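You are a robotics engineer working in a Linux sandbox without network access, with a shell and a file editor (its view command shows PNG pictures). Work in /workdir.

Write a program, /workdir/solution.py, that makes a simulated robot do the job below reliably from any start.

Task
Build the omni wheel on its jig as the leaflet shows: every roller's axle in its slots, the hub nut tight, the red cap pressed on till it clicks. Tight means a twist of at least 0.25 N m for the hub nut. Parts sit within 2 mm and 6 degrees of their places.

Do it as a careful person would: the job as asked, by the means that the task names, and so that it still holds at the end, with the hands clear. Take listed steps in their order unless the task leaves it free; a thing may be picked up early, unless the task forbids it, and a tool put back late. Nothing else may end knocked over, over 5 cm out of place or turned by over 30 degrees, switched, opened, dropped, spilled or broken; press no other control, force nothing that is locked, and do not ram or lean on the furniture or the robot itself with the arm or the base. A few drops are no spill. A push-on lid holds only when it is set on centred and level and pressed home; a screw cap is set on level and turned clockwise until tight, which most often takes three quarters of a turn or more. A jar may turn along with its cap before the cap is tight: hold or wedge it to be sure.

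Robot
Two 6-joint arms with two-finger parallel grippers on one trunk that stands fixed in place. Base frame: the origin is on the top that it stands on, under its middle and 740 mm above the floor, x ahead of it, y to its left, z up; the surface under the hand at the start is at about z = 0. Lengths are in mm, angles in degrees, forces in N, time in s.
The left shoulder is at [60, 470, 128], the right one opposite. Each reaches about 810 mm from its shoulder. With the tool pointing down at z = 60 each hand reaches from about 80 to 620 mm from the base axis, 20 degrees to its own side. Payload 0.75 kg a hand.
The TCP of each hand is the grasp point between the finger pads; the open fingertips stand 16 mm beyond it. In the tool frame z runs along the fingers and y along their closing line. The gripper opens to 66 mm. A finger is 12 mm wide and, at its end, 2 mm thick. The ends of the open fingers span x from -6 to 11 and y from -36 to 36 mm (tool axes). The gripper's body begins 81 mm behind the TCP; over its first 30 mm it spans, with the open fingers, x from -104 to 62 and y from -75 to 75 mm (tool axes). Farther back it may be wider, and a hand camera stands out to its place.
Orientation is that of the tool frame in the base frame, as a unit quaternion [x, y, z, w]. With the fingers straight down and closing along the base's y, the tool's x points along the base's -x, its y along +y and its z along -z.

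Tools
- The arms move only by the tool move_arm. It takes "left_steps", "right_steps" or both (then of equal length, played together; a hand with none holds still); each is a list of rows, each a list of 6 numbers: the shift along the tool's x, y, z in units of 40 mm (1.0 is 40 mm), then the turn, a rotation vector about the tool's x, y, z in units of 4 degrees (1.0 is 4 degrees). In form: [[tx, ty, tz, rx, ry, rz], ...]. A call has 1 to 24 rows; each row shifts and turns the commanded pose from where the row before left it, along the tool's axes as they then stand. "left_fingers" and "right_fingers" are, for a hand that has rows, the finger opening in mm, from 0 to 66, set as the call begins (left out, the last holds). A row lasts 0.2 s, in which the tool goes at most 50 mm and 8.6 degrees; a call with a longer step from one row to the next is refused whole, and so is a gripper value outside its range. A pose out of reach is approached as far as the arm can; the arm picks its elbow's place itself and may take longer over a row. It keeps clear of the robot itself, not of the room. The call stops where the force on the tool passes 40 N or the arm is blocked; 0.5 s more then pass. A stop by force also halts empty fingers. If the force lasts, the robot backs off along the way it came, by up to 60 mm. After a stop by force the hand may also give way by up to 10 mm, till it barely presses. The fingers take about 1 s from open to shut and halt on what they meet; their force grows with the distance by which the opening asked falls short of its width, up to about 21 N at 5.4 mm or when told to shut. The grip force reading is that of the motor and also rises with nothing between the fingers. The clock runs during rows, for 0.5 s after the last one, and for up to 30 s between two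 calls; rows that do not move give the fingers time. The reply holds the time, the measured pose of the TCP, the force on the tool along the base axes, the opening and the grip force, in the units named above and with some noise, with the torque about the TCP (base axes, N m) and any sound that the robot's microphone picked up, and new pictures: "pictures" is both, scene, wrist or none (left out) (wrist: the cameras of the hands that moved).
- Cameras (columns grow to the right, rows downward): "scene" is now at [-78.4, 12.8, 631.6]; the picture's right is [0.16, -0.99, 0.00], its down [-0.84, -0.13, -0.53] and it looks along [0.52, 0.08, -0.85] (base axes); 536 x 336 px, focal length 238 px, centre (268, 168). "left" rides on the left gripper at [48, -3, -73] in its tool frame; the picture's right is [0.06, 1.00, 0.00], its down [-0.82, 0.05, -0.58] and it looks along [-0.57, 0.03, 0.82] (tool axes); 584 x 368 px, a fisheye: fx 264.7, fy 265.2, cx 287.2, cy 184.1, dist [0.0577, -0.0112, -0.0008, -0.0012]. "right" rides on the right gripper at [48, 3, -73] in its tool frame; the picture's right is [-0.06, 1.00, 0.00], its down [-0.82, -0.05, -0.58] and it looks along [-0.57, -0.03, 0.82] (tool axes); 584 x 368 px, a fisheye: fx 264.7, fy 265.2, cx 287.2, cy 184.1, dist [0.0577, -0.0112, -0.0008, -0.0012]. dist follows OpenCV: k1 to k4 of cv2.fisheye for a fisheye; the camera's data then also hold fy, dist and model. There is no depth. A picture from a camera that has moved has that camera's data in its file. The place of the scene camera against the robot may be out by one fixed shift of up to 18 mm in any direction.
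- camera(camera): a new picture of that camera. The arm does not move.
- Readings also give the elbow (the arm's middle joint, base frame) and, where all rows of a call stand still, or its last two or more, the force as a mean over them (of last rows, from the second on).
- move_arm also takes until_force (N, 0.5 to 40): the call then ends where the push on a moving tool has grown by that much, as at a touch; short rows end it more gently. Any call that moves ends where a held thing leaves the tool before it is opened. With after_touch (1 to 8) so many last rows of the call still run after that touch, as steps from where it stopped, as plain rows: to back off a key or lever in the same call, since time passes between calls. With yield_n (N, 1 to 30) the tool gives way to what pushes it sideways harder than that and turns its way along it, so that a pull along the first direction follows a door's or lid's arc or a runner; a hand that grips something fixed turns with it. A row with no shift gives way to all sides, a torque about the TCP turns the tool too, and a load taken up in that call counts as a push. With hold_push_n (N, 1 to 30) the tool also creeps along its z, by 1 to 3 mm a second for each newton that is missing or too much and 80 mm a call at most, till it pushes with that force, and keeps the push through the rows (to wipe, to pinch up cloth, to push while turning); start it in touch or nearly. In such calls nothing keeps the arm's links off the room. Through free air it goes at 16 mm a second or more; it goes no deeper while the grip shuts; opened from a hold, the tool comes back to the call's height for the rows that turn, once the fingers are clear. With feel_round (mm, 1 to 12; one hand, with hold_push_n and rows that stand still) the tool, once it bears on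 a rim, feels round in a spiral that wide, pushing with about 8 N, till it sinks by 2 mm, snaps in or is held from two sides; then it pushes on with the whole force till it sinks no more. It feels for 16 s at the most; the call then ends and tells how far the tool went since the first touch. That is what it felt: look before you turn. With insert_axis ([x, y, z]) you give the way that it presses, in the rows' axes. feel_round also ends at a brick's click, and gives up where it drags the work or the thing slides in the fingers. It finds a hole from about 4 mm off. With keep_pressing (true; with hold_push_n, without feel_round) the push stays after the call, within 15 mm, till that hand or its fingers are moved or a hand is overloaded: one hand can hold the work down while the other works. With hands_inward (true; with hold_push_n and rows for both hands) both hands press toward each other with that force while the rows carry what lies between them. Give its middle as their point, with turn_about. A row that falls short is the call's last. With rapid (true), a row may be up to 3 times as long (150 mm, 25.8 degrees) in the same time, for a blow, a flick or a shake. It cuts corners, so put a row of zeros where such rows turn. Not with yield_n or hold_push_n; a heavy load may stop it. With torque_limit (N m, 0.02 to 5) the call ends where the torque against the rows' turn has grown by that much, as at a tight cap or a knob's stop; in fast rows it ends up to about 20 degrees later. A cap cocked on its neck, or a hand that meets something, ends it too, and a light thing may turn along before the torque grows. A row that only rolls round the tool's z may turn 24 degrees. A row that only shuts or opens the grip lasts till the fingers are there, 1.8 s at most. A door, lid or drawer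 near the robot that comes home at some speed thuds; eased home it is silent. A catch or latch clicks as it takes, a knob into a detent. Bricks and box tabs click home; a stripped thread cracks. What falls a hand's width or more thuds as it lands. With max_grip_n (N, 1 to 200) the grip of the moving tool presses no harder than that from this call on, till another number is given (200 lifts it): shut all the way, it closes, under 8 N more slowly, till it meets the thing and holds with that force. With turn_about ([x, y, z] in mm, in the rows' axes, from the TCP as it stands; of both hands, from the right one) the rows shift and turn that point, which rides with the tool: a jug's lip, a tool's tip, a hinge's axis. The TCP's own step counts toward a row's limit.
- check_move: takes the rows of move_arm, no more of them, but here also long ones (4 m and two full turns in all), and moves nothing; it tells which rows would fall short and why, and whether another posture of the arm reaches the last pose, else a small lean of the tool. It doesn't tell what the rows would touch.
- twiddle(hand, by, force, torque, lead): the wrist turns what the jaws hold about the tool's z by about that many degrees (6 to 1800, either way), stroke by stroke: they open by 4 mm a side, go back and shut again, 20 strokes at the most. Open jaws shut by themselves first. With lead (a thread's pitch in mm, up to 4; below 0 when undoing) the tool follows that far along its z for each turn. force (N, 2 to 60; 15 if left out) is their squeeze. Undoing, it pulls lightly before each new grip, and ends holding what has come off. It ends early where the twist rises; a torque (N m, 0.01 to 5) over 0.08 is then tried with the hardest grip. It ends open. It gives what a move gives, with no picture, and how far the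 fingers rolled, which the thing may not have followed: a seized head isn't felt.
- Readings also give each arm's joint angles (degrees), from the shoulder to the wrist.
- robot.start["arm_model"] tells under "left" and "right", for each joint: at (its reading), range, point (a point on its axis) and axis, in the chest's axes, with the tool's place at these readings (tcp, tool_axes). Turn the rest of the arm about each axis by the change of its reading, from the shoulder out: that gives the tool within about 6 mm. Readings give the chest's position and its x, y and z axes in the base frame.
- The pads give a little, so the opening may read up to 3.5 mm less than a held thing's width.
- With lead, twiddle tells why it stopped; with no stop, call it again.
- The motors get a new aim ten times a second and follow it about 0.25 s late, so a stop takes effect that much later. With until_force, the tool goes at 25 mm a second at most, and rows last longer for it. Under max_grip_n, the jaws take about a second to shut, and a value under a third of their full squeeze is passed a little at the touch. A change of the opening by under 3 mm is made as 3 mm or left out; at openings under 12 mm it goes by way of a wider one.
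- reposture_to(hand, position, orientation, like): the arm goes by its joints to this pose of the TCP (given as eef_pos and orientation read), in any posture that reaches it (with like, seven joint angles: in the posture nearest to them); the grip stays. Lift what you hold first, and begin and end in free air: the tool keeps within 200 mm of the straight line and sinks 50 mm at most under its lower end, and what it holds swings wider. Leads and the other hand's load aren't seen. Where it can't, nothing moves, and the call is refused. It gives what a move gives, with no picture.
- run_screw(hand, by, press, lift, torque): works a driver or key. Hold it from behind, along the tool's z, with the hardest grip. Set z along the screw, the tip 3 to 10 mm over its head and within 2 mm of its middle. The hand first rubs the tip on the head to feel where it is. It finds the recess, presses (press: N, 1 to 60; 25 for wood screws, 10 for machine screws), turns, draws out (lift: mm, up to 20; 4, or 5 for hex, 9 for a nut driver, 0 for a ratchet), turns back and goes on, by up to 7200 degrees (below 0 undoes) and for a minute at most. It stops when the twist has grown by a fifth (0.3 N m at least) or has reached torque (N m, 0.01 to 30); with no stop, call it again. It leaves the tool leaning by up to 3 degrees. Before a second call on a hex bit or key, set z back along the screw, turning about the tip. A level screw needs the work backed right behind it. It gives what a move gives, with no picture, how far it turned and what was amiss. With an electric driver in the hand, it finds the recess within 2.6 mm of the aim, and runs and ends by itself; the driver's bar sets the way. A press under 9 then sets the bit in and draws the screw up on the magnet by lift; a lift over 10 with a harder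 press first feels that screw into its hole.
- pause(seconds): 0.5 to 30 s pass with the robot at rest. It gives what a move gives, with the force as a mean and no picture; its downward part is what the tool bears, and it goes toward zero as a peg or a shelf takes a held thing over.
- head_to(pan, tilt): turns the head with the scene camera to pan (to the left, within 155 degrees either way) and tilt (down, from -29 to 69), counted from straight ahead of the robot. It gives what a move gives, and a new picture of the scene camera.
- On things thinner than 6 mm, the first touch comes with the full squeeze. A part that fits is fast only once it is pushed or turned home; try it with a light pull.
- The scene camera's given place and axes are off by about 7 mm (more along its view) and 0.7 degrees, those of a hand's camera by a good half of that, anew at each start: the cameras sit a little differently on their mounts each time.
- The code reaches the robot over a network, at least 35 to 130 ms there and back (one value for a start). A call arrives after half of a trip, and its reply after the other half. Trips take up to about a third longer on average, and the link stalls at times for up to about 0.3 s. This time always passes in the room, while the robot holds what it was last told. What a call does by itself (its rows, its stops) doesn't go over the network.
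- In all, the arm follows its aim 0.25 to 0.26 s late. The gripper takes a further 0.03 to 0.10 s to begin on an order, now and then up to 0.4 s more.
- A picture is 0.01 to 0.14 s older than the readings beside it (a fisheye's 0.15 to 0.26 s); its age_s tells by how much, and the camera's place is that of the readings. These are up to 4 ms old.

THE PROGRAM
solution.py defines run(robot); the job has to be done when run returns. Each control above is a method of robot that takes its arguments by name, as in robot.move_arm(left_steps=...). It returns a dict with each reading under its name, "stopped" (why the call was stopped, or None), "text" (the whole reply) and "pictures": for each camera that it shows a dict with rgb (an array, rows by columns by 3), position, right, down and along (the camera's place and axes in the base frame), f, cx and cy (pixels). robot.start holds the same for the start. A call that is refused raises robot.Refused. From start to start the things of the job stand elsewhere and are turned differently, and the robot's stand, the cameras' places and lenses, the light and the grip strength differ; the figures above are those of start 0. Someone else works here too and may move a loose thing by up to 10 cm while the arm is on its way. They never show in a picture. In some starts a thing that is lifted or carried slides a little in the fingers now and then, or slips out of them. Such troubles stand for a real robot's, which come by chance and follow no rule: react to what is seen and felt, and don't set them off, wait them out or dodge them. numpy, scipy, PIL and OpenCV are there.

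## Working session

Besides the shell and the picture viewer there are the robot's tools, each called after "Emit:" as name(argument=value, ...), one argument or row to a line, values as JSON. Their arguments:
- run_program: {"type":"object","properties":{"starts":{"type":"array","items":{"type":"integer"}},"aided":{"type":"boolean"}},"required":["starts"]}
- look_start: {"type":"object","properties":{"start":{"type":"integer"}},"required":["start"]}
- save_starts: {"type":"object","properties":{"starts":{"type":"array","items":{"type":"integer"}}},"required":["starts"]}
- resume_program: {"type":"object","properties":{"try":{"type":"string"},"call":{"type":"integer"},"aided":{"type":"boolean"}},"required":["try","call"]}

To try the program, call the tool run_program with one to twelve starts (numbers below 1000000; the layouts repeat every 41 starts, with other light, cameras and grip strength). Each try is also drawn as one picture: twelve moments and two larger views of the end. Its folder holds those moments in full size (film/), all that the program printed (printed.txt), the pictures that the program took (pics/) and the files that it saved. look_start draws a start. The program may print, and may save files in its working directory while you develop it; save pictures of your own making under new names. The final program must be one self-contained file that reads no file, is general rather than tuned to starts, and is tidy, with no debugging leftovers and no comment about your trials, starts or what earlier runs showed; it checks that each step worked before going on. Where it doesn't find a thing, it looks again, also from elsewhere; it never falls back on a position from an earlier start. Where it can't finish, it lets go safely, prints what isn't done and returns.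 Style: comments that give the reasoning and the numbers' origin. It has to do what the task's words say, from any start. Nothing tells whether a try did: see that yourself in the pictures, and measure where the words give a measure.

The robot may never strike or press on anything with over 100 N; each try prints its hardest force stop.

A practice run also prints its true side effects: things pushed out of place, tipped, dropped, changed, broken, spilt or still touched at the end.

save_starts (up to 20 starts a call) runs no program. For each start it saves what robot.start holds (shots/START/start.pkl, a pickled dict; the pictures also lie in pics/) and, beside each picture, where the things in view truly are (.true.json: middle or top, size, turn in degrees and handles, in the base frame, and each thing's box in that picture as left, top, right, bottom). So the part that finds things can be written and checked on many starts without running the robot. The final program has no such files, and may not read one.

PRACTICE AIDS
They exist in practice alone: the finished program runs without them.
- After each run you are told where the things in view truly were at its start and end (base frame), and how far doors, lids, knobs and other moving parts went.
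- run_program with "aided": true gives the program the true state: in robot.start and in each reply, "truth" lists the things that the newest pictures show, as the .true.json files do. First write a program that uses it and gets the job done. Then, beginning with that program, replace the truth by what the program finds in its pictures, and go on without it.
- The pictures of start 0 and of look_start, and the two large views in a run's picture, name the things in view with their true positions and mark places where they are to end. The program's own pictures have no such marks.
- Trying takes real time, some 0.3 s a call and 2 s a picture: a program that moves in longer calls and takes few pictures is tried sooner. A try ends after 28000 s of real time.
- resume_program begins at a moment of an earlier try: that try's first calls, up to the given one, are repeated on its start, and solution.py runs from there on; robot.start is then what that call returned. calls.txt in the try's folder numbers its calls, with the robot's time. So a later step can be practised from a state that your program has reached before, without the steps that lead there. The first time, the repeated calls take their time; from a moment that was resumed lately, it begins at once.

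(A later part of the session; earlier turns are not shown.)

```bash
cd /workdir && wc src/*.py && cat build.sh && cat src/s6_job.py
```

```text
   99   326  2493 src/s0_head.py
  296  1659 12930 src/s1_shapes.py
  160  1091  8558 src/s2_fit.py
  303  1883 15089 src/s3_arm.py
  174  1363 10347 src/s4_see.py
  157  1222  8194 src/s5_plan.py
  578  3399 28614 src/s6_job.py
 1767 10943 86225 total
#!/bin/bash
# ./build.sh [extra files]  -> solution.py ; core.py is the same without extras
cd /workdir; cat src/s?_*.py > core.py; cat core.py "$@" > solution.py; python3 -m py_compile solution.py
# ---------------------------------------------------------------------------------------------
# The job
# ---------------------------------------------------------------------------------------------

COVER_SEAT = HUB_TOP + MIDDLE_TOP
THREAD_START = 101.8        # the nut slides down the stud this far before its thread takes
NUT_SEAT = COVER_SEAT + 18.5
THREAD_PITCH = 1.5
CAP_SEAT = 106.3

# The heights over its seat from which a part comes straight down, and at which it has to enter
# something: a roller's barrel goes between two arms, then its axle into their slots; the plates
# go over the post, and the cover then over the middle plate's boss; nut and cap go over the stud.
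CLEAR = dict(roller=32, middle=78, cover=51, nut=32, cap=27)
GATES = dict(roller=(11.4, 4.5), middle=(45,), cover=(9,), nut=(STUD_TOP - THREAD_START,), cap=(STUD_TOP - CAP_SEAT,))

RELAY = 5.                  # the cost of setting a part down and taking it anew
NEAR_WHEEL = 125.           # closer to its axis, the grown wheel is in the way of a grasp


def stages():
    """The parts' seats in the hub's frame, in the leaflet's order."""
    def rollers(turn, face):
        return [Thing('roller', pose(*polar(SLOT_RADIUS, a, face - AXLE_DEPTH), rz=a + 90)) for a in turn + FIVE]

    return [('the lower rollers', rollers(36, HUB_TOP)),
            ('the middle plate', [Thing('middle', pose(z=HUB_TOP))]),
            ('the upper rollers', rollers(0, COVER_SEAT)),
            ('the cover plate', [Thing('cover', pose(z=COVER_SEAT))]),
            ('the hub nut', [Thing('nut', pose(z=THREAD_START))]),
            ('the red cap', [Thing('cap', pose(z=CAP_SEAT))])]


class Job:
    def __init__(self, robot):
        self.robot, self.calibration = robot, Calibration()
        self.arms = [Arm(robot, side, self.calibration) for side in SIDES]
        self.table = Table(self.calibration, [arm.shoulder for arm in self.arms])
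        self.stages = stages()
        self.busy = None                        # the arm that is not parked
        self.surveys = 0
        self.inspected = False                  # whether all rollers were seen in their slots since the last change
        self.tight = False                      # whether the nut has borne its twist
        self.clicked = False                    # whether the cap has been heard to click

    @property
    def hub(self):
        return self.calibration.hub

    @property
    def loose(self):
        """The kinds of which some are not built in yet."""
        return {seat.kind for _, seats in self.stages for seat in seats if seat not in self.table.built}

    @property
    def near_arm(self):
        return min(self.arms, key=lambda arm: np.hypot(*(arm.shoulder - self.hub[:3, 3])[:2]))

    def room(self, target=None):
        """All that is in a hand's way; a thing that is to be taken shows best where the table is."""
        floor = target.pose[2, 3] - LOOKS[target.kind].rest if target else 0.
        return Room(self.table.obstacles([thing for thing in self.table.things if thing is not target]), floor)

    # ----- moving about -----

    def travel(self, arm, goal, fingers=None):
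        if self.busy not in (None, arm):
            self.park(self.busy)
        self.busy = arm
        if arm.lost:
            arm.resync()
        arm.follow(route(arm, self.room(), goal, max(arm.opening, fingers or 0)), fingers=fingers)

    def park(self, arm):
        """Out to the side, where it is clear of the other arm and of the scene camera's view."""
        self.travel(arm, downward(arm.shoulder[0] + 220, arm.shoulder[1], 260), OPEN)
        self.busy = None

    def over_wheel(self, arm, z, yaw, pitch=0., roll=0.):
        """Hold the empty hand over the wheel; an arm that has far to reach leans it outward."""
        away = (self.hub[:3, 3] - arm.shoulder)[:2]
        bearing, lean = np.degrees(np.arctan2(away[1], away[0])), max(0, np.hypot(*away) - 480) / 5
        T = downward(*self.hub[:2, 3], z, bearing + yaw, pitch, roll) @ pose(x=15)
        for extra in range(0, 30, 3):
            goal = placed(T[:3, 3], rot(polar(-lean - extra, bearing + 90)) @ T[:3, :3])
            if arm.slack(goal) > 2:
                break
        self.travel(arm, goal, OPEN)

    # ----- looking -----

    def look_round(self, arm):
        picture = arm.look()
        self.table.spot(picture, self.loose)
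        return picture

    def see_wheel(self, arm, picture, reach=8, blockers=(), without=None):
        """Calibrate on the wheel, and give its pose as this picture shows it."""
        wheel = self.table.wheel(without)
        fit = picture.fit(wheel, picture.slide(wheel, self.hub, reach, blockers), (5, 5, 5, 3, 3, 3), blockers=blockers)
        # With fewer edge points in view, a fit is worth less than the calibration that there is.
        if fit.count > 120 and fit.score > .5 and arm.learn_from(picture, fit, lambda: self.hub):
            return picture.fit(wheel, fit.pose, (1, 1, 1, .5, .5, 1), (1.5, 1, .8), blockers, prior=self.hub).pose
        return None

    def see_load(self, arm, picture):
        """Measure how the part lies in the fingers: it may have slid there."""
        if arm.opening < arm.grip.width - 6:
            raise Trouble(f'the {arm.load.kind} has left the fingers')
        shape, looks, expected = arm.load.shape, LOOKS[arm.load.kind], arm.tool @ arm.held
        blockers = [(self.table.wheel(), self.hub, -1)]
        doubt = np.where(np.array(looks.doubt) < 1, .01, (2, 2, 2, 3, 3, 3))
        fit = picture.fit(shape, expected, doubt, blockers=blockers)
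        if fit.score < .75:
            seeds = [arm.tool @ pose(*FINGERTIP, ry=swing) @ pose(*(0, 0, slip) - FINGERTIP) @ arm.held
                     for swing in (-10, 0, 10) for slip in (0, 4)]
            fit = max([fit] + [picture.fit(shape, picture.slide(shape, T, 16), 2 * doubt, blockers=blockers) for T in seeds],
                      key=lambda fit: fit.score)
        if fit.score < .45:
            raise Trouble(f'the {arm.load.kind} is not seen in the fingers')
        arm.held = inv(arm.tool) @ fit.pose

    def sight(self, arm):
        """Measure the part in the fingers and the wheel in one picture; gives the wheel's pose."""
        picture = arm.look()
        self.see_load(arm, picture)
        seen = inv(picture.camera) @ arm.tool @ arm.held
        picture.blockers.append((arm.load.shape, arm.tool @ arm.held, 1.5))
        wheel = self.see_wheel(arm, picture)
        arm.held = arm.camera @ seen
        return self.hub if wheel is None else wheel

    def see_scene(self):
        """The scene camera's picture and the hub in it, from other head turns if need be."""
        pan, down = self.robot.start['head pan, tilt']
        for turn in (0, 15, -15):
            reply = self.robot.head_to(pan=pan + turn, tilt=down) if turn else self.robot.camera(camera='scene')
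            picture = Picture(reply['pictures']['scene'])
            for fit in find_hub(picture):
                return picture, fit.pose
        raise Trouble('the hub plate is not to be seen')

    def calibrate(self, arm):
        """Four views of the hub, with the wrist turned far between them, tell the joints apart."""
        pictures, views = [], [(215, 0), (170, 80, 8, 10), (165, -80, 12, -8), (160, 0, 25)]
        for view in views + [(z + 25, yaw + 30) for z, yaw, *_ in views]:
            self.over_wheel(arm, *view)
            picture = arm.look()
            if pictures:
                known = self.see_wheel(arm, picture, 40) is not None
            else:
                fits = [fit for fit in find_hub(picture) if abs(wrap(heading(fit.pose) - heading(self.hub))) < 20]
                known = fits and arm.learn_from(picture, fits[0], lambda: self.hub)
            pictures += [picture] * bool(known)
            if len(pictures) == len(views):
                return pictures
        raise Trouble(f'the {arm.side} hand does not see the hub plate')

    def survey(self, arm):
        """Look over an arm's half of the table; each time from other places."""
        side, n = np.sign(arm.shoulder[1]), self.surveys
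        y, yaw = [(260, 0), (130, -25), (380, 20)][n % 3]
        for x, pitch in ((190, 22), (190, 3), (270, 0), (370, -4)):
            self.travel(arm, downward(x, side * y, 275 - 25 * (n // 3 % 2), side * yaw, pitch), OPEN)
            self.look_round(arm)

    def begin(self):
        for arm in self.arms:
            self.park(arm)
            arm.resync()
            if not any(arm.find_fingers() for _ in range(3)):
                raise Trouble(f'the {arm.side} hand does not see its fingers')
        scene, hub = self.see_scene()
        self.calibration.state[30:] = *hub[:2, 3], heading(hub)
        for arm in self.arms:
            pictures = self.calibrate(arm)
            if not self.table.things:           # the hub now shows how far off the scene camera is
                scene.move_to(pose(*self.hub[:3, 3] - hub[:3, 3]) @ scene.camera)
                self.table.merge('leaflet', find_leaflet(scene)[:1], scene)
                self.table.merge('rack', recognise(scene, 'rack', candidates(scene, 'rack', 4)), scene)
            for picture in pictures:
                self.table.spot(picture, self.loose)
            self.survey(arm)
        self.surveys += 1

    # ----- taking and leaving parts -----

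    def choose(self, things, seats):
        """The cheapest arm, grip and way to take one of these things, on to one of the seats."""
        best, room = None, self.room()
        least = np.inf
        for arm in self.arms:
            for grip in GRIPS[things[0].kind]:
                onward = easiest(arm, room, seats, grip.held, grip.after, self.hub, RELAY).cost
                for thing in things:
                    # What lies near the wheel comes first, for it gets harder to reach as the wheel grows.
                    cost = (grip.cost + min(onward, RELAY) + 2 * thing.failures + .3 * (arm is not self.busy)
                            - np.interp(apart(thing.pose, self.hub), (NEAR_WHEEL, 200), (6, 0)))
                    if cost < least:
                        way = easiest(arm, self.room(thing), [thing], grip.held, grip.before, bound=least - cost)
                        if cost + way.cost < least:
                            least, best = cost + way.cost, (arm, grip, way)
        if best is None:
            self.peek(min(things, key=lambda thing: thing.failures))
            raise Trouble(f'no {things[0].kind} can be reached')
        return best

    def peek(self, thing):
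        """Look at a thing from close by: it, or what hems it in, may not lie quite where it seemed."""
        thing.failures += 1
        views = [(easiest(arm, self.room(), [Thing('cap', pose(*thing.pose[:3, 3]))], held, OPEN), arm, held)
                 for arm in self.arms for held in VIEWS]
        way, arm, held = min(views, key=lambda view: view[0].cost + np.random.random())
        if way is not NO_WAY:
            self.travel(arm, way.place.pose @ way.turn @ inv(held), OPEN)
            self.look_round(arm)

    def take(self, arm, grip, way):
        """Pick a thing up. Gives False where a closer look shows that the plan does not hold."""
        thing = way.place

        def grasp():
            return thing.pose @ way.turn @ inv(grip.held)

        back = approach(self.room(thing), grasp(), grip.before)[1]
        for far in (60, 18):
            planned = grasp()
            if far == 60:
                self.travel(arm, pose(*far * back) @ raised(planned, HOVER), grip.before)
            else:
                arm.glide(pose(*far * back) @ raised(planned, HOVER), 12)
            self.look_round(arm)
            if (thing not in self.table.things or apart(planned, grasp()) > 3 + far / 2.5
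                    or strain(arm, grasp()) + crowding(self.room(thing), grasp(), grip.before) > way.cost + 3):
                return False
        goal = grasp()
        depth = apply(goal, FINGERTIP)[2]
        arm.glide(arm.swung(goal, HOVER), 5)
        arm.settle(arm.swung(goal, apply(arm.tool, FINGERTIP)[2] - depth), (.9, .9, 3, 1, 1, 1.5))
        if arm.sink(depth) > 2.5:
            raise Trouble(f'the fingers do not get down to the {thing.kind}')
        arm.set_fingers(0)
        arm.load, arm.grip, arm.held = thing, grip, inv(arm.tool) @ thing.pose @ way.turn
        arm.held[1, 3] = 0                      # the fingers centre it
        self.table.things.remove(thing)
        if not grip.width - 5 < arm.opening < grip.width + 3:
            raise Trouble(f'the fingers have not got the {thing.kind}')
        arm.glide(pose(*32 * back) @ raised(arm.tool, HOVER), 8)
        self.see_load(arm, arm.look())
        return True

    def leave(self, arm):
        """Open the fingers and draw them straight up."""
        arm.relax()
        arm.set_fingers(arm.grip.after)
        arm.load = None
        arm.glide(raised(arm.tool, 38), 5)

    def free_spots(self, arm):
        """Places on the table for the part in the hand, which the arm nearer the wheel reaches too."""
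        thing = arm.load
        spots = np.array([(x, y, 10.) for x in range(80, 460, 20) for y in range(-360, 361, 20)])
        clear = np.min([shape.distance(apply(inv(T), spots)) for shape, T in self.table.obstacles(self.table.things)], 0)
        clear = np.minimum(clear - thing.shape.radius, np.hypot(*(spots - self.hub[:3, 3])[:, :2].T) - NEAR_WHEEL + 30)
        cost = 4 * np.maximum(0, 45 - clear) + .1 * np.hypot(*(spots - arm.tool[:3, 3])[:, :2].T)
        for user in (arm, self.near_arm):
            cost += np.maximum(0, abs(np.hypot(*(spots - user.shoulder)[:, :2].T) - 380) - 90)
        turns = range(0, 180, 30) if thing.kind == 'roller' else [0]
        return [Thing(thing.kind, pose(x, y, LOOKS[thing.kind].rest, rz=turn))
                for x, y, _ in spots[np.argsort(np.where(clear > 8, cost, np.inf))[:4]] for turn in turns]

    def set_down(self, arm):
        """Lay the part in the hand on a free spot of the table."""
        thing = arm.load
        way = easiest(arm, self.room(), self.free_spots(arm), arm.held, arm.grip.before)
        if way is NO_WAY:
            raise Trouble(f'there is no room for the {thing.kind}')
        goal = way.place.pose @ way.turn @ inv(arm.held)
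        self.travel(arm, raised(goal, 45))
        arm.glide(arm.swung(goal, HOVER), 8)
        arm.sink(apply(goal, FINGERTIP)[2] - 2)         # here the table's height is sure to 2 mm
        self.leave(arm)
        thing.pose = way.place.pose
        self.table.things.append(thing)
        self.look_round(arm)

    # ----- building parts in -----

    def enter(self, arm, seat, gate):
        """Bring the part in the hand through a gate, so high over its seat (a pose on the wheel)."""
        def over_seat():
            return (arm.tool @ arm.held)[2, 3] - (wheel @ seat)[2, 3]

        wheel = self.hub
        # The measured miss is a few tenths of a mm; later tries feel about by a little more.
        for aside in ((0, 0), (0, 0), (.7, .7), (-.7, -.7), (.7, -.7), (-.7, .7)):
            def goal(height):
                return arm.swung(pose(*aside, gate - 1) @ wheel @ seat @ inv(arm.held), height - gate + 1, arm.held[:3, 3])

            if not gate + 2.5 < over_seat() < gate + 6:
                arm.glide(goal(gate + 4.5), 4)
            wheel = self.sight(arm)
            arm.settle(goal(np.clip(over_seat(), gate + 3, gate + 6)), (.5, .5, 2, .6, .6, .8), arm.held[:3, 3])
            arm.sink((wheel @ seat)[2, 3] + gate - 4, arm.held[:3, 3])
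            self.calibration.loosen()
            if over_seat() < gate - 2:
                return wheel
        raise Trouble(f'the {arm.load.kind} does not go in')

    def lower(self, arm, goal):
        """Let a part that is guided now straight down, till it is home or sticks."""
        def left():
            return (arm.tool @ arm.held)[2, 3] - goal[2, 3]

        while left() > 1:
            before = left()
            step = min(before + .5, 8)
            arm.glide(raised(goal, before - step) @ inv(arm.held), 2.5, free=False)
            if before - left() < step / 3:
                break

    def press(self, arm, depth):
        """Push straight down till the cap clicks, or the hand has sunk by depth. The soft joints give
        about 1.2 N for each mm that the command goes on; the robot would break off at 40 N."""
        floor = arm.tool[2, 3] - depth
        for _ in range(45):
            if arm.clicked or np.linalg.norm(arm.reply[arm.side + '_force']) > 35 or arm.tool[2, 3] < floor:
                break
            arm.send([arm.inverse(raised(arm.forward(arm.aim), -1.5))])
        self.clicked = arm.clicked

    def press_on_top(self, arm):
        """Where the cap slid in the grip before it clicked: press on it with the shut fingertips."""
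        arm.clicked = False
        top = self.hub @ pose(z=CAP_SEAT + 15.5)
        goal = pose(*top[:3, 3], rz=heading(arm.tool @ pose(ry=180))) @ pose(ry=180) @ pose(*-FINGERTIP)
        arm.glide(arm.swung(goal, 6), 5, fingers=0)
        arm.settle(arm.swung(goal, 6), (.7, .7, 2, 1, 1, 30))
        arm.sink(top[2, 3])
        self.press(arm, 6)
        arm.relax()
        arm.glide(raised(arm.tool, 25), 5)
        arm.set_fingers(OPEN)

    def build_in(self, arm, way):
        """Put the part in the hand into its seat, and look whether it is there."""
        thing, seat = arm.load, way.place.pose @ way.turn
        self.travel(arm, raised(self.hub @ seat, CLEAR[thing.kind]) @ inv(arm.held))
        self.sight(arm)
        arm.clicked = self.inspected = False
        for gate in GATES[thing.kind]:
            wheel = self.enter(arm, seat, gate)
        if thing.kind == 'cap':
            self.press(arm, 8)
        else:
            self.lower(arm, wheel @ seat)
        self.leave(arm)
        self.calibration.loosen()
        self.table.built.append(way.place)
        fit = self.measure(arm, [way.place])[0]
        if not seated(fit, way.place):
            self.inspect(arm, [way.place])

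    # ----- checking -----

    def measure(self, arm, seats):
        """Take a picture, and fit the part at each of these seats, in the wheel's frame."""
        picture, seat = arm.look(), seats[0]
        wheel = self.see_wheel(arm, picture, blockers=[(seat.shape, self.hub @ seat.pose, 1.5)], without=seat)
        wheel, fits = self.hub if wheel is None else wheel, []
        for seat in seats:
            blockers = [(self.table.wheel(seat), wheel, .3)]
            doubt = np.where(np.array(LOOKS[seat.kind].doubt) < 1, .01, (2, 2, 3, 3, 4, 4))

            def best(shifts):
                return max((picture.fit(seat.shape, wheel @ seat.pose @ pose(0, *shift), doubt, (3, 2, 1.5, 1, .8), blockers)
                            for shift in shifts), key=lambda fit: fit.score)

            fit = best([(0, 0), (0, 3), (0, 6)])
            if fit.score < .7:                  # a roller may lie beside its slots, another part stick high up
                shifts = ([(y, 6) for y in (-10, -5, 5, 10)] if seat.kind == 'roller'
                          else [(0, z) for z in range(-4, CLEAR[seat.kind] - 20, 4)])
                fit = max(fit, best(shifts), key=lambda fit: fit.score)
            fit.pose = inv(wheel) @ fit.pose
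            fits.append(fit)
        return fits

    def inspect(self, arm, seats):
        """Look at parts from up to four sides. One that no view shows in its seat is loose again."""
        views = {seat: [] for seat in seats}
        for yaw in (70, -70, 0, 150):
            self.over_wheel(arm, seats[0].pose[2, 3] + 110, yaw)
            for seat, fit in zip(list(views), self.measure(arm, list(views))):
                views[seat].append(fit)
                if seated(fit, seat) and fit.score > max(fit.score for fit in views[seat]) - .1:
                    del views[seat]
            if not views:
                return
        for seat, fits in views.items():
            self.table.built.remove(seat)
            fit = max(fits, key=lambda fit: fit.score * (fit.count > 50))
            if fit.score > .7:
                self.table.things.append(Thing(seat.kind, self.hub @ fit.pose))
        raise Trouble(f'a {seats[0].kind} is not in its seat')

    def search_wheel(self, arm, kind):
        """Look for a lost part on top of the wheel."""
        top = max([HUB_TOP] + [part.pose[2, 3] + LOOKS[part.kind].plane for part in self.table.built
                               if part.kind in ('middle', 'cover')])
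        for yaw in (0, 80, -80):
            self.over_wheel(arm, top + 135, yaw)
            picture, blockers = self.look_round(arm), [(self.table.wheel(), self.hub, -1)]
            seeds = [T for base in range(int(top) - 24, int(top) + 25, 12) for T in candidates(picture, kind, 6, blockers, base)]
            fits = [fit for fit in recognise(picture, kind, seeds, blockers)
                    if fit.score > .8 and apart(fit.pose, self.hub) < 75 and all(
                        np.linalg.norm((fit.pose - self.hub @ part.pose)[:3, 3]) > 15
                        for part in self.table.built if part.kind == kind)]
            if self.table.merge(kind, fits[:1], picture):
                return

    # ----- the nut -----

    def tighten(self, seat):
        """Turn the nut down, stroke by stroke with the wrist's roll."""
        arm, tip = self.near_arm, np.array([0, 0, FINGERTIP[2]])

        def grasp():
            x, y, z = (self.hub @ seat.pose)[:3, 3]
            return downward(x, y, z + 3.5 + tip[2], heading(arm.tool @ pose(ry=180)))

        self.over_wheel(arm, seat.pose[2, 3] + 60, 0)
        arm.glide(raised(grasp(), 15), 8, fingers=52)
        arm.glide(grasp(), 4)
        drag = 0.                               # the wrist's own friction, which shows in the twist
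        for _ in range(12):                     # six turns take seven or eight strokes
            drag = max(drag, arm.roll(-160 - arm.q[5]))
            fit = self.measure(arm, [seat])[0]
            if fit.score < .55 or apart(fit.pose, seat.pose) > 2.5:
                arm.glide(raised(arm.tool, 40), 5)
                return self.inspect(arm, [seat])
            seat.pose = pose(z=fit.pose[2, 3])
            arm.settle(grasp(), (.5, .5, 1.2, .6, .6, 30), tip)
            arm.set_fingers(0)
            # The nut's height is sure to about 1 mm; till there it runs freely. From its seat on the
            # twist grows by about 0.05 N m a degree. 0.4 leaves a good margin over the 0.25 asked
            # for; weak fingers slip before that, and then bear the same twist step after step.
            free = (seat.pose[2, 3] - NUT_SEAT - 1) / THREAD_PITCH * 360
            twists, firm = [arm.roll(np.clip(free, 0, 160 - arm.q[5])) - drag], False
            while arm.q[5] < 157 and not firm:
                twists.append(arm.roll(6 if twists[-1] < .12 else 2.5) - drag)
                firm = twists[-1] > .4 or len(twists) > 8 and min(twists[-8:]) > .27
            arm.set_fingers(52)                 # while it still twists: the wrist's spring would undo the nut
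            self.calibration.loosen()
            if firm and seat.pose[2, 3] < NUT_SEAT + 2.5:
                self.tight = True
                arm.glide(raised(arm.tool, 40), 5)
                return
        raise Trouble('the nut does not get tight')

    # ----- the order of things -----

    def fetch(self, things, seats):
        """Take one of the things and build it in, or else lay it where that is easier."""
        arm, grip, way = self.choose(things, seats)
        way.place.failures += 1                 # till it is shown otherwise
        if self.take(arm, grip, way):
            arm.load.failures -= 1
            way = easiest(arm, self.room(), seats, arm.held, grip.after, self.hub, RELAY + 2)
            if way is NO_WAY:
                self.set_down(arm)
            else:
                self.build_in(arm, way)

    def search(self, kind):
        """Look for a missing part: over the table, nearer arm first, and on the wheel."""
        for arm in sorted(self.arms, key=lambda arm: arm is not self.busy):
            if not self.table.of(kind):
                self.survey(arm)
        self.surveys += 1
        if not self.table.of(kind):
            self.search_wheel(self.near_arm, kind)

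    def recover(self):
        """After trouble: get the hand clear, and lay down what it holds."""
        arm, self.inspected = self.busy, False
        if arm is None:
            return
        if arm.load and arm.opening < arm.grip.width - 6:
            arm.load = None
        arm.relax()
        if not arm.load:
            arm.set_fingers(max(arm.opening, arm.grip.after if arm.grip else OPEN))
        arm.glide(raised(arm.tool, np.clip(170 - arm.tool[2, 3], 0, 60)), 6)
        if arm.load:
            arm.load.failures += 1
            self.see_load(arm, arm.look())
            self.set_down(arm)
        else:
            self.look_round(arm)

    def step(self):
        """Do the next thing that the wheel needs. Gives False when there is none."""
        built = self.table.built
        done = [all(seat in built for seat in seats) for _, seats in self.stages] + [False]
        now = done.index(False)
        below = self.stages[now - 1][1]
        free = [seat for _, seats in self.stages[now:now + 1] for seat in seats if seat not in built]
        kind = free[0].kind if free else None
        # Parts for later must not lie where the wheel grows, nor anything on the wheel when a plate comes.
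        in_the_way = [thing for thing in self.table.of(*self.loose) if apart(thing.pose, self.hub) < NEAR_WHEEL
                      and not thing.kind == kind == 'roller' and (thing.kind != kind or thing.pose[2, 3] > 30)]
        if not self.surveys:
            self.begin()
        elif in_the_way:
            self.fetch(in_the_way[:1], [])
        elif kind in ('middle', 'cover') and not self.inspected:
            plates = self.table.of(kind) or [Thing(kind, self.hub)]
            self.inspect(min(self.arms, key=lambda arm: np.linalg.norm(arm.shoulder - plates[0].pose[:3, 3])), below)
            self.inspected = True
        elif kind == 'cap' and not self.tight:
            self.tighten(below[0])
        elif kind and self.table.of(kind):
            self.fetch(self.table.of(kind), free)
        elif kind:
            self.search(kind)
        elif not self.clicked:
            self.over_wheel(self.near_arm, CAP_SEAT + 60, 0)
            self.measure(self.near_arm, below)
            self.press_on_top(self.near_arm)
            self.inspect(self.near_arm, below)
            if not self.clicked:
                raise Trouble('the cap does not click')
        else:
            return False
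        return True

    def work(self):
        """Step on till the wheel is done. After trouble, tidy up and go on from what is seen."""
        troubled, setbacks, most = False, 0, 0
        for _ in range(120):                    # an untroubled job takes about 20 steps
            try:
                if troubled:
                    self.recover()
                troubled = False
                if setbacks > 8 or not self.step():
                    break
            except (Trouble, self.robot.Refused) as trouble:
                print(trouble)
                troubled, setbacks = True, setbacks + 1
                if setbacks > 11:
                    break
            if len(self.table.built) > most:
                most, setbacks = len(self.table.built), 0

    def finish(self):
        """Get the hands clear, and tell what is not done."""
        try:
            if self.busy:
                self.park(self.busy)
        except (Trouble, self.robot.Refused) as trouble:
            print(trouble)
        undone = [name for name, seats in self.stages if not all(seat in self.table.built for seat in seats)]
        undone += ['tightening the nut'] * (not self.tight) + ['pressing the cap home'] * (not self.clicked)
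        print('Not done: ' + ', '.join(undone) if undone else 'The wheel is built.')


def seated(fit, seat):
    """Whether a fit shows a part in its seat. A roller that has missed its slots is 5 mm higher,
    and one with one end out is 2.5 mm higher and tilted by 6 degrees."""
    x, y, z, *turn = twist(inv(seat.pose) @ fit.pose)
    low, high = (-4, 3) if seat.kind == 'nut' else (-2.5, 2.2)
    return fit.score > .6 and fit.count > 50 and np.hypot(x, y) < 2.5 and low < z < high and np.linalg.norm(turn) < 5


def run(robot):
    job = Job(robot)
    job.work()
    job.finish()
```

```bash
cd /workdir && cat src/s5_plan.py
```

```text
# ---------------------------------------------------------------------------------------------
# Planning grasps and ways
# ---------------------------------------------------------------------------------------------

class Room:
    """Obstacles, made ready for many tests."""

    def __init__(self, obstacles, floor):
        self.floor = floor                      # the height of the surface under the hand
        self.items = [(shape, inv(T), apply(T, shape.skin)) for shape, T in obstacles]
        self.low = np.array([skin.min(0) for _, _, skin in self.items])
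        self.high = np.array([skin.max(0) for _, _, skin in self.items])

    def gap(self, shape, T, limit):
        """How far a shape keeps from all obstacles, or limit if it keeps farther."""
        corners = apply(T, shape.corners)
        low, high = corners.min(0) - limit, corners.max(0) + limit
        for k in np.flatnonzero((self.low < high).all(1) & (self.high > low).all(1)):
            other, back, skin = self.items[k]
            near = skin[((skin > low) & (skin < high)).all(1)]
            limit = min(other.distance(apply(back, corners)).min(), shape.distance(apply(inv(T), near)).min(initial=limit))
        return limit

    def hand_gap(self, T, opening, limit):
        """The same for a hand; its body, far from the fingertips, is less sure of its place."""
        if min(apply(T, jaws(opening).corners)[:, 2].min() - 1.5, apply(T, BODY.corners)[:, 2].min() - 8) < self.floor:
            return 0.
        return min(self.gap(jaws(opening), T, limit), self.gap(BODY, T, limit + 3) - 3)


def downward(x, y, z, yaw=0., pitch=0., roll=0.):
    """A tool pose that points down; a pitch above 0 swings the fingers toward the camera's side."""
    return pose(x, y, z, rz=yaw) @ pose(ry=180 + pitch) @ pose(rx=roll)


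# held: the part's pose in the tool's frame; width: what the fingers shut on; before and after:
# their opening when they take the part and when they leave it; cost: what speaks against it.
Grip = namedtuple('Grip', 'held width before after cost')


def grip(depth, z, yaw, pitch, width, before, after, cost=0.):
    """A grip that has the part's axis, at height z, so far behind the fingertips."""
    return Grip(pose(*FINGERTIP - (0, 0, depth)) @ inv(downward(0, 0, z, yaw, pitch)), width, before, after, cost)


HOVER = 8.                  # the hand is aimed this far over a grasp: a move may end 3 mm too low
PITCHES = (0, 12, -12, 24, -24)
STEEP = (36, -36, -46)      # the fisheye's side of the hand can come lower than the housing's
GRIPS = dict(
    # Across the barrel; with less room, where it is tight; by the axle's ends, only to move it.
    roller=[grip(6.5, 0, 0, pitch, 25, 44, 32) for pitch in PITCHES]
    + [grip(5, 0, 0, pitch, 25, 33, 32, 1.5) for pitch in PITCHES + STEEP] + [grip(5, 0, 90, 0, 50, 62, 60, 3)],
    # The plates by their bosses, with the fingertips 2 mm over the arms.
    middle=[grip(0, 29.3 + abs(pitch) / 12, yaw, pitch, 39.4, 58, 52) for pitch in PITCHES for yaw in (0, 24, 48)],
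    cover=[grip(0, 9.7 + abs(pitch) / 12, yaw, pitch, 52.4, OPEN, 62) for pitch in PITCHES for yaw in (0, 24, 48)],
    # These two are best held straight, for they are pushed onto the stud.
    nut=[grip(0, 3.5 + abs(pitch) / 12, 0, pitch, 38, 54, 48, abs(pitch) / 12) for pitch in PITCHES + STEEP],
    cap=[grip(0, 3.5 + abs(pitch) / 12, 0, pitch, 18, 32, 28, abs(pitch) / 6) for pitch in PITCHES + STEEP])

# Where a thing lies, in the tool's frame, for a good look at it.
VIEWS = [grip(-90, 0, 0, pitch, 0, OPEN, OPEN).held for pitch in PITCHES]

# The turns that leave a part looking the same.
FIVEFOLD, ROUND = [pose(rz=turn) for turn in FIVE], [pose(rz=turn) for turn in range(0, 360, 20)]
SYMMETRIES = dict(roller=[pose(rz=flip) @ pose(rx=lean) for flip in (0, 180) for lean in (0, 9, -9, 16, -16, 28, -28)],
                  middle=FIVEFOLD, cover=FIVEFOLD, nut=ROUND, cap=ROUND)

# One way to have a part in the hand at a place: what it costs, and which of its turns it takes.
Way = namedtuple('Way', 'cost place turn')
NO_WAY = Way(np.inf, None, None)


def behind_mast(arm, T):
    """Whether the forearm would come within 20 mm of the mast; both are about 50 mm thick."""
    line = np.linspace(arm.shoulder, apply(T, (0, 0, -arm.links[2])), 40)
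    return np.hypot(line[:, 0], line[:, 1]).min() < 70


def strain(arm, T):
    """What speaks against a tool pose: joints near their ends, a stretched arm, a leaning hand."""
    q = arm.joints_for(T)
    slack = min((q - arm.LOWEST).min(), (arm.HIGHEST - q).min())
    if slack < 4 or behind_mast(arm, T):
        return np.inf
    return .15 * max(0, 12 - slack) + .12 * max(0, 48 - q[2]) + .04 * (180 - tilt(T)) + .002 * abs(q[5] - arm.q[5])


def approach(room, T, opening):
    """The gap that a hand keeps on its way in to a pose, and the direction that it comes from:
    straight above or, where something overhangs, along its fingers."""
    def gap(back):
        return min(room.hand_gap(pose(*far * back) @ raised(T, HOVER), opening, 8) for far in (0, 20, 60))

    up, along = np.array([0, 0, 1.]), -T[:3, 2]
    clear = gap(up)
    return (gap(along), along) if clear < 8 and gap(along) > clear + .5 else (clear, up)


def crowding(room, T, opening):
    """What speaks against bringing the hand to a pose: 0 with 8 mm to spare, 3 with 2 mm."""
    gap = room.hand_gap(T, opening, 8)
    if gap > 1:
        gap = min(gap, approach(room, T, opening)[0])
    return 8 / gap - 1 if gap > 1 else np.inf


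def easiest(arm, room, places, held, opening, frame=np.eye(4), bound=np.inf):
    """The best way, under bound, to have a part at one of these places (things, given in frame)."""
    options = [(place, turn, frame @ place.pose @ turn @ inv(held)) for place in places for turn in SYMMETRIES[place.kind]]
    best = NO_WAY
    for cost, k in sorted((strain(arm, T), k) for k, (_, _, T) in enumerate(options)):
        if cost >= min(bound, best.cost):
            break
        place, turn, T = options[k]
        cost += crowding(room, T, opening)
        if cost < min(bound, best.cost):
            best = Way(cost, place, turn)
    return best


def ways_round(arm, end):
    """Runs of joint angles from where the arm is to end, the lowest and straightest first: a part
    that slips out should not fall far."""
    def lifted(q, height):
        tip = apply(arm.tool_at(q), FINGERTIP)
        return q - (0, max(0, height - tip[2]) / np.radians(np.hypot(*(tip - arm.shoulder)[:2])), 0, 0, 0, 0)

    detours = [(0, .5, .5)] + [(inward, share, roll) for inward in (50, -50, 100, -100, 160)
                               for share, roll in ((.5, .5), (.2, 0), (.8, 1))] + [(0, .5, 0), (0, .5, 1)]
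    for height in (0, 70, 105, 140, 175, 220, 280):
        first, last = lifted(arm.q, height), lifted(end, height)
        for inward, share, roll in detours:
            via = first + (last - first) * ([share] * 5 + [roll])
            via = arm.joints_for(pose(*polar(-inward, via[0])) @ arm.tool_at(via))
            path, corners = [arm.q], [arm.q, first, via, last, end]
            for a, b in zip(corners, corners[1:]):
                rows = int(np.ceil((abs(b - a) / (3.5, 3, 3.5, 6, 6, 7)).max()))    # about 150 mm a second
                path += list(np.linspace(a, b, rows + 1)[1:])
            if (via > arm.LOWEST).all() and (via < arm.HIGHEST).all():
                yield path


def route(arm, room, goal, opening):
    """A way to a tool pose that keeps 15 mm clear, or 7 if it must, and less only near its ends."""
    def gap(T):
        clear = room.hand_gap(T, opening, 15)
        return min(clear, room.gap(arm.load.shape, T @ arm.held, 15)) if arm.load else clear

    ends = [(T[:3, 3], gap(T)) for T in (arm.tool, goal)]
    for margin in (15, 7):
        for path in ways_round(arm, arm.joints_for(goal)):
            if all(gap(T) > min(margin, *(clear + np.linalg.norm(T[:3, 3] - at) * margin / 80 for at, clear in ends)) - 1.5
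                   for T in map(arm.tool_at, path[::-3] + path)):
                return [*path[1:-1], path[-1] + .3 * (path[-2] - path[-1]), path[-1]]
    raise Trouble(f'the {arm.side} arm has no clear way')
```

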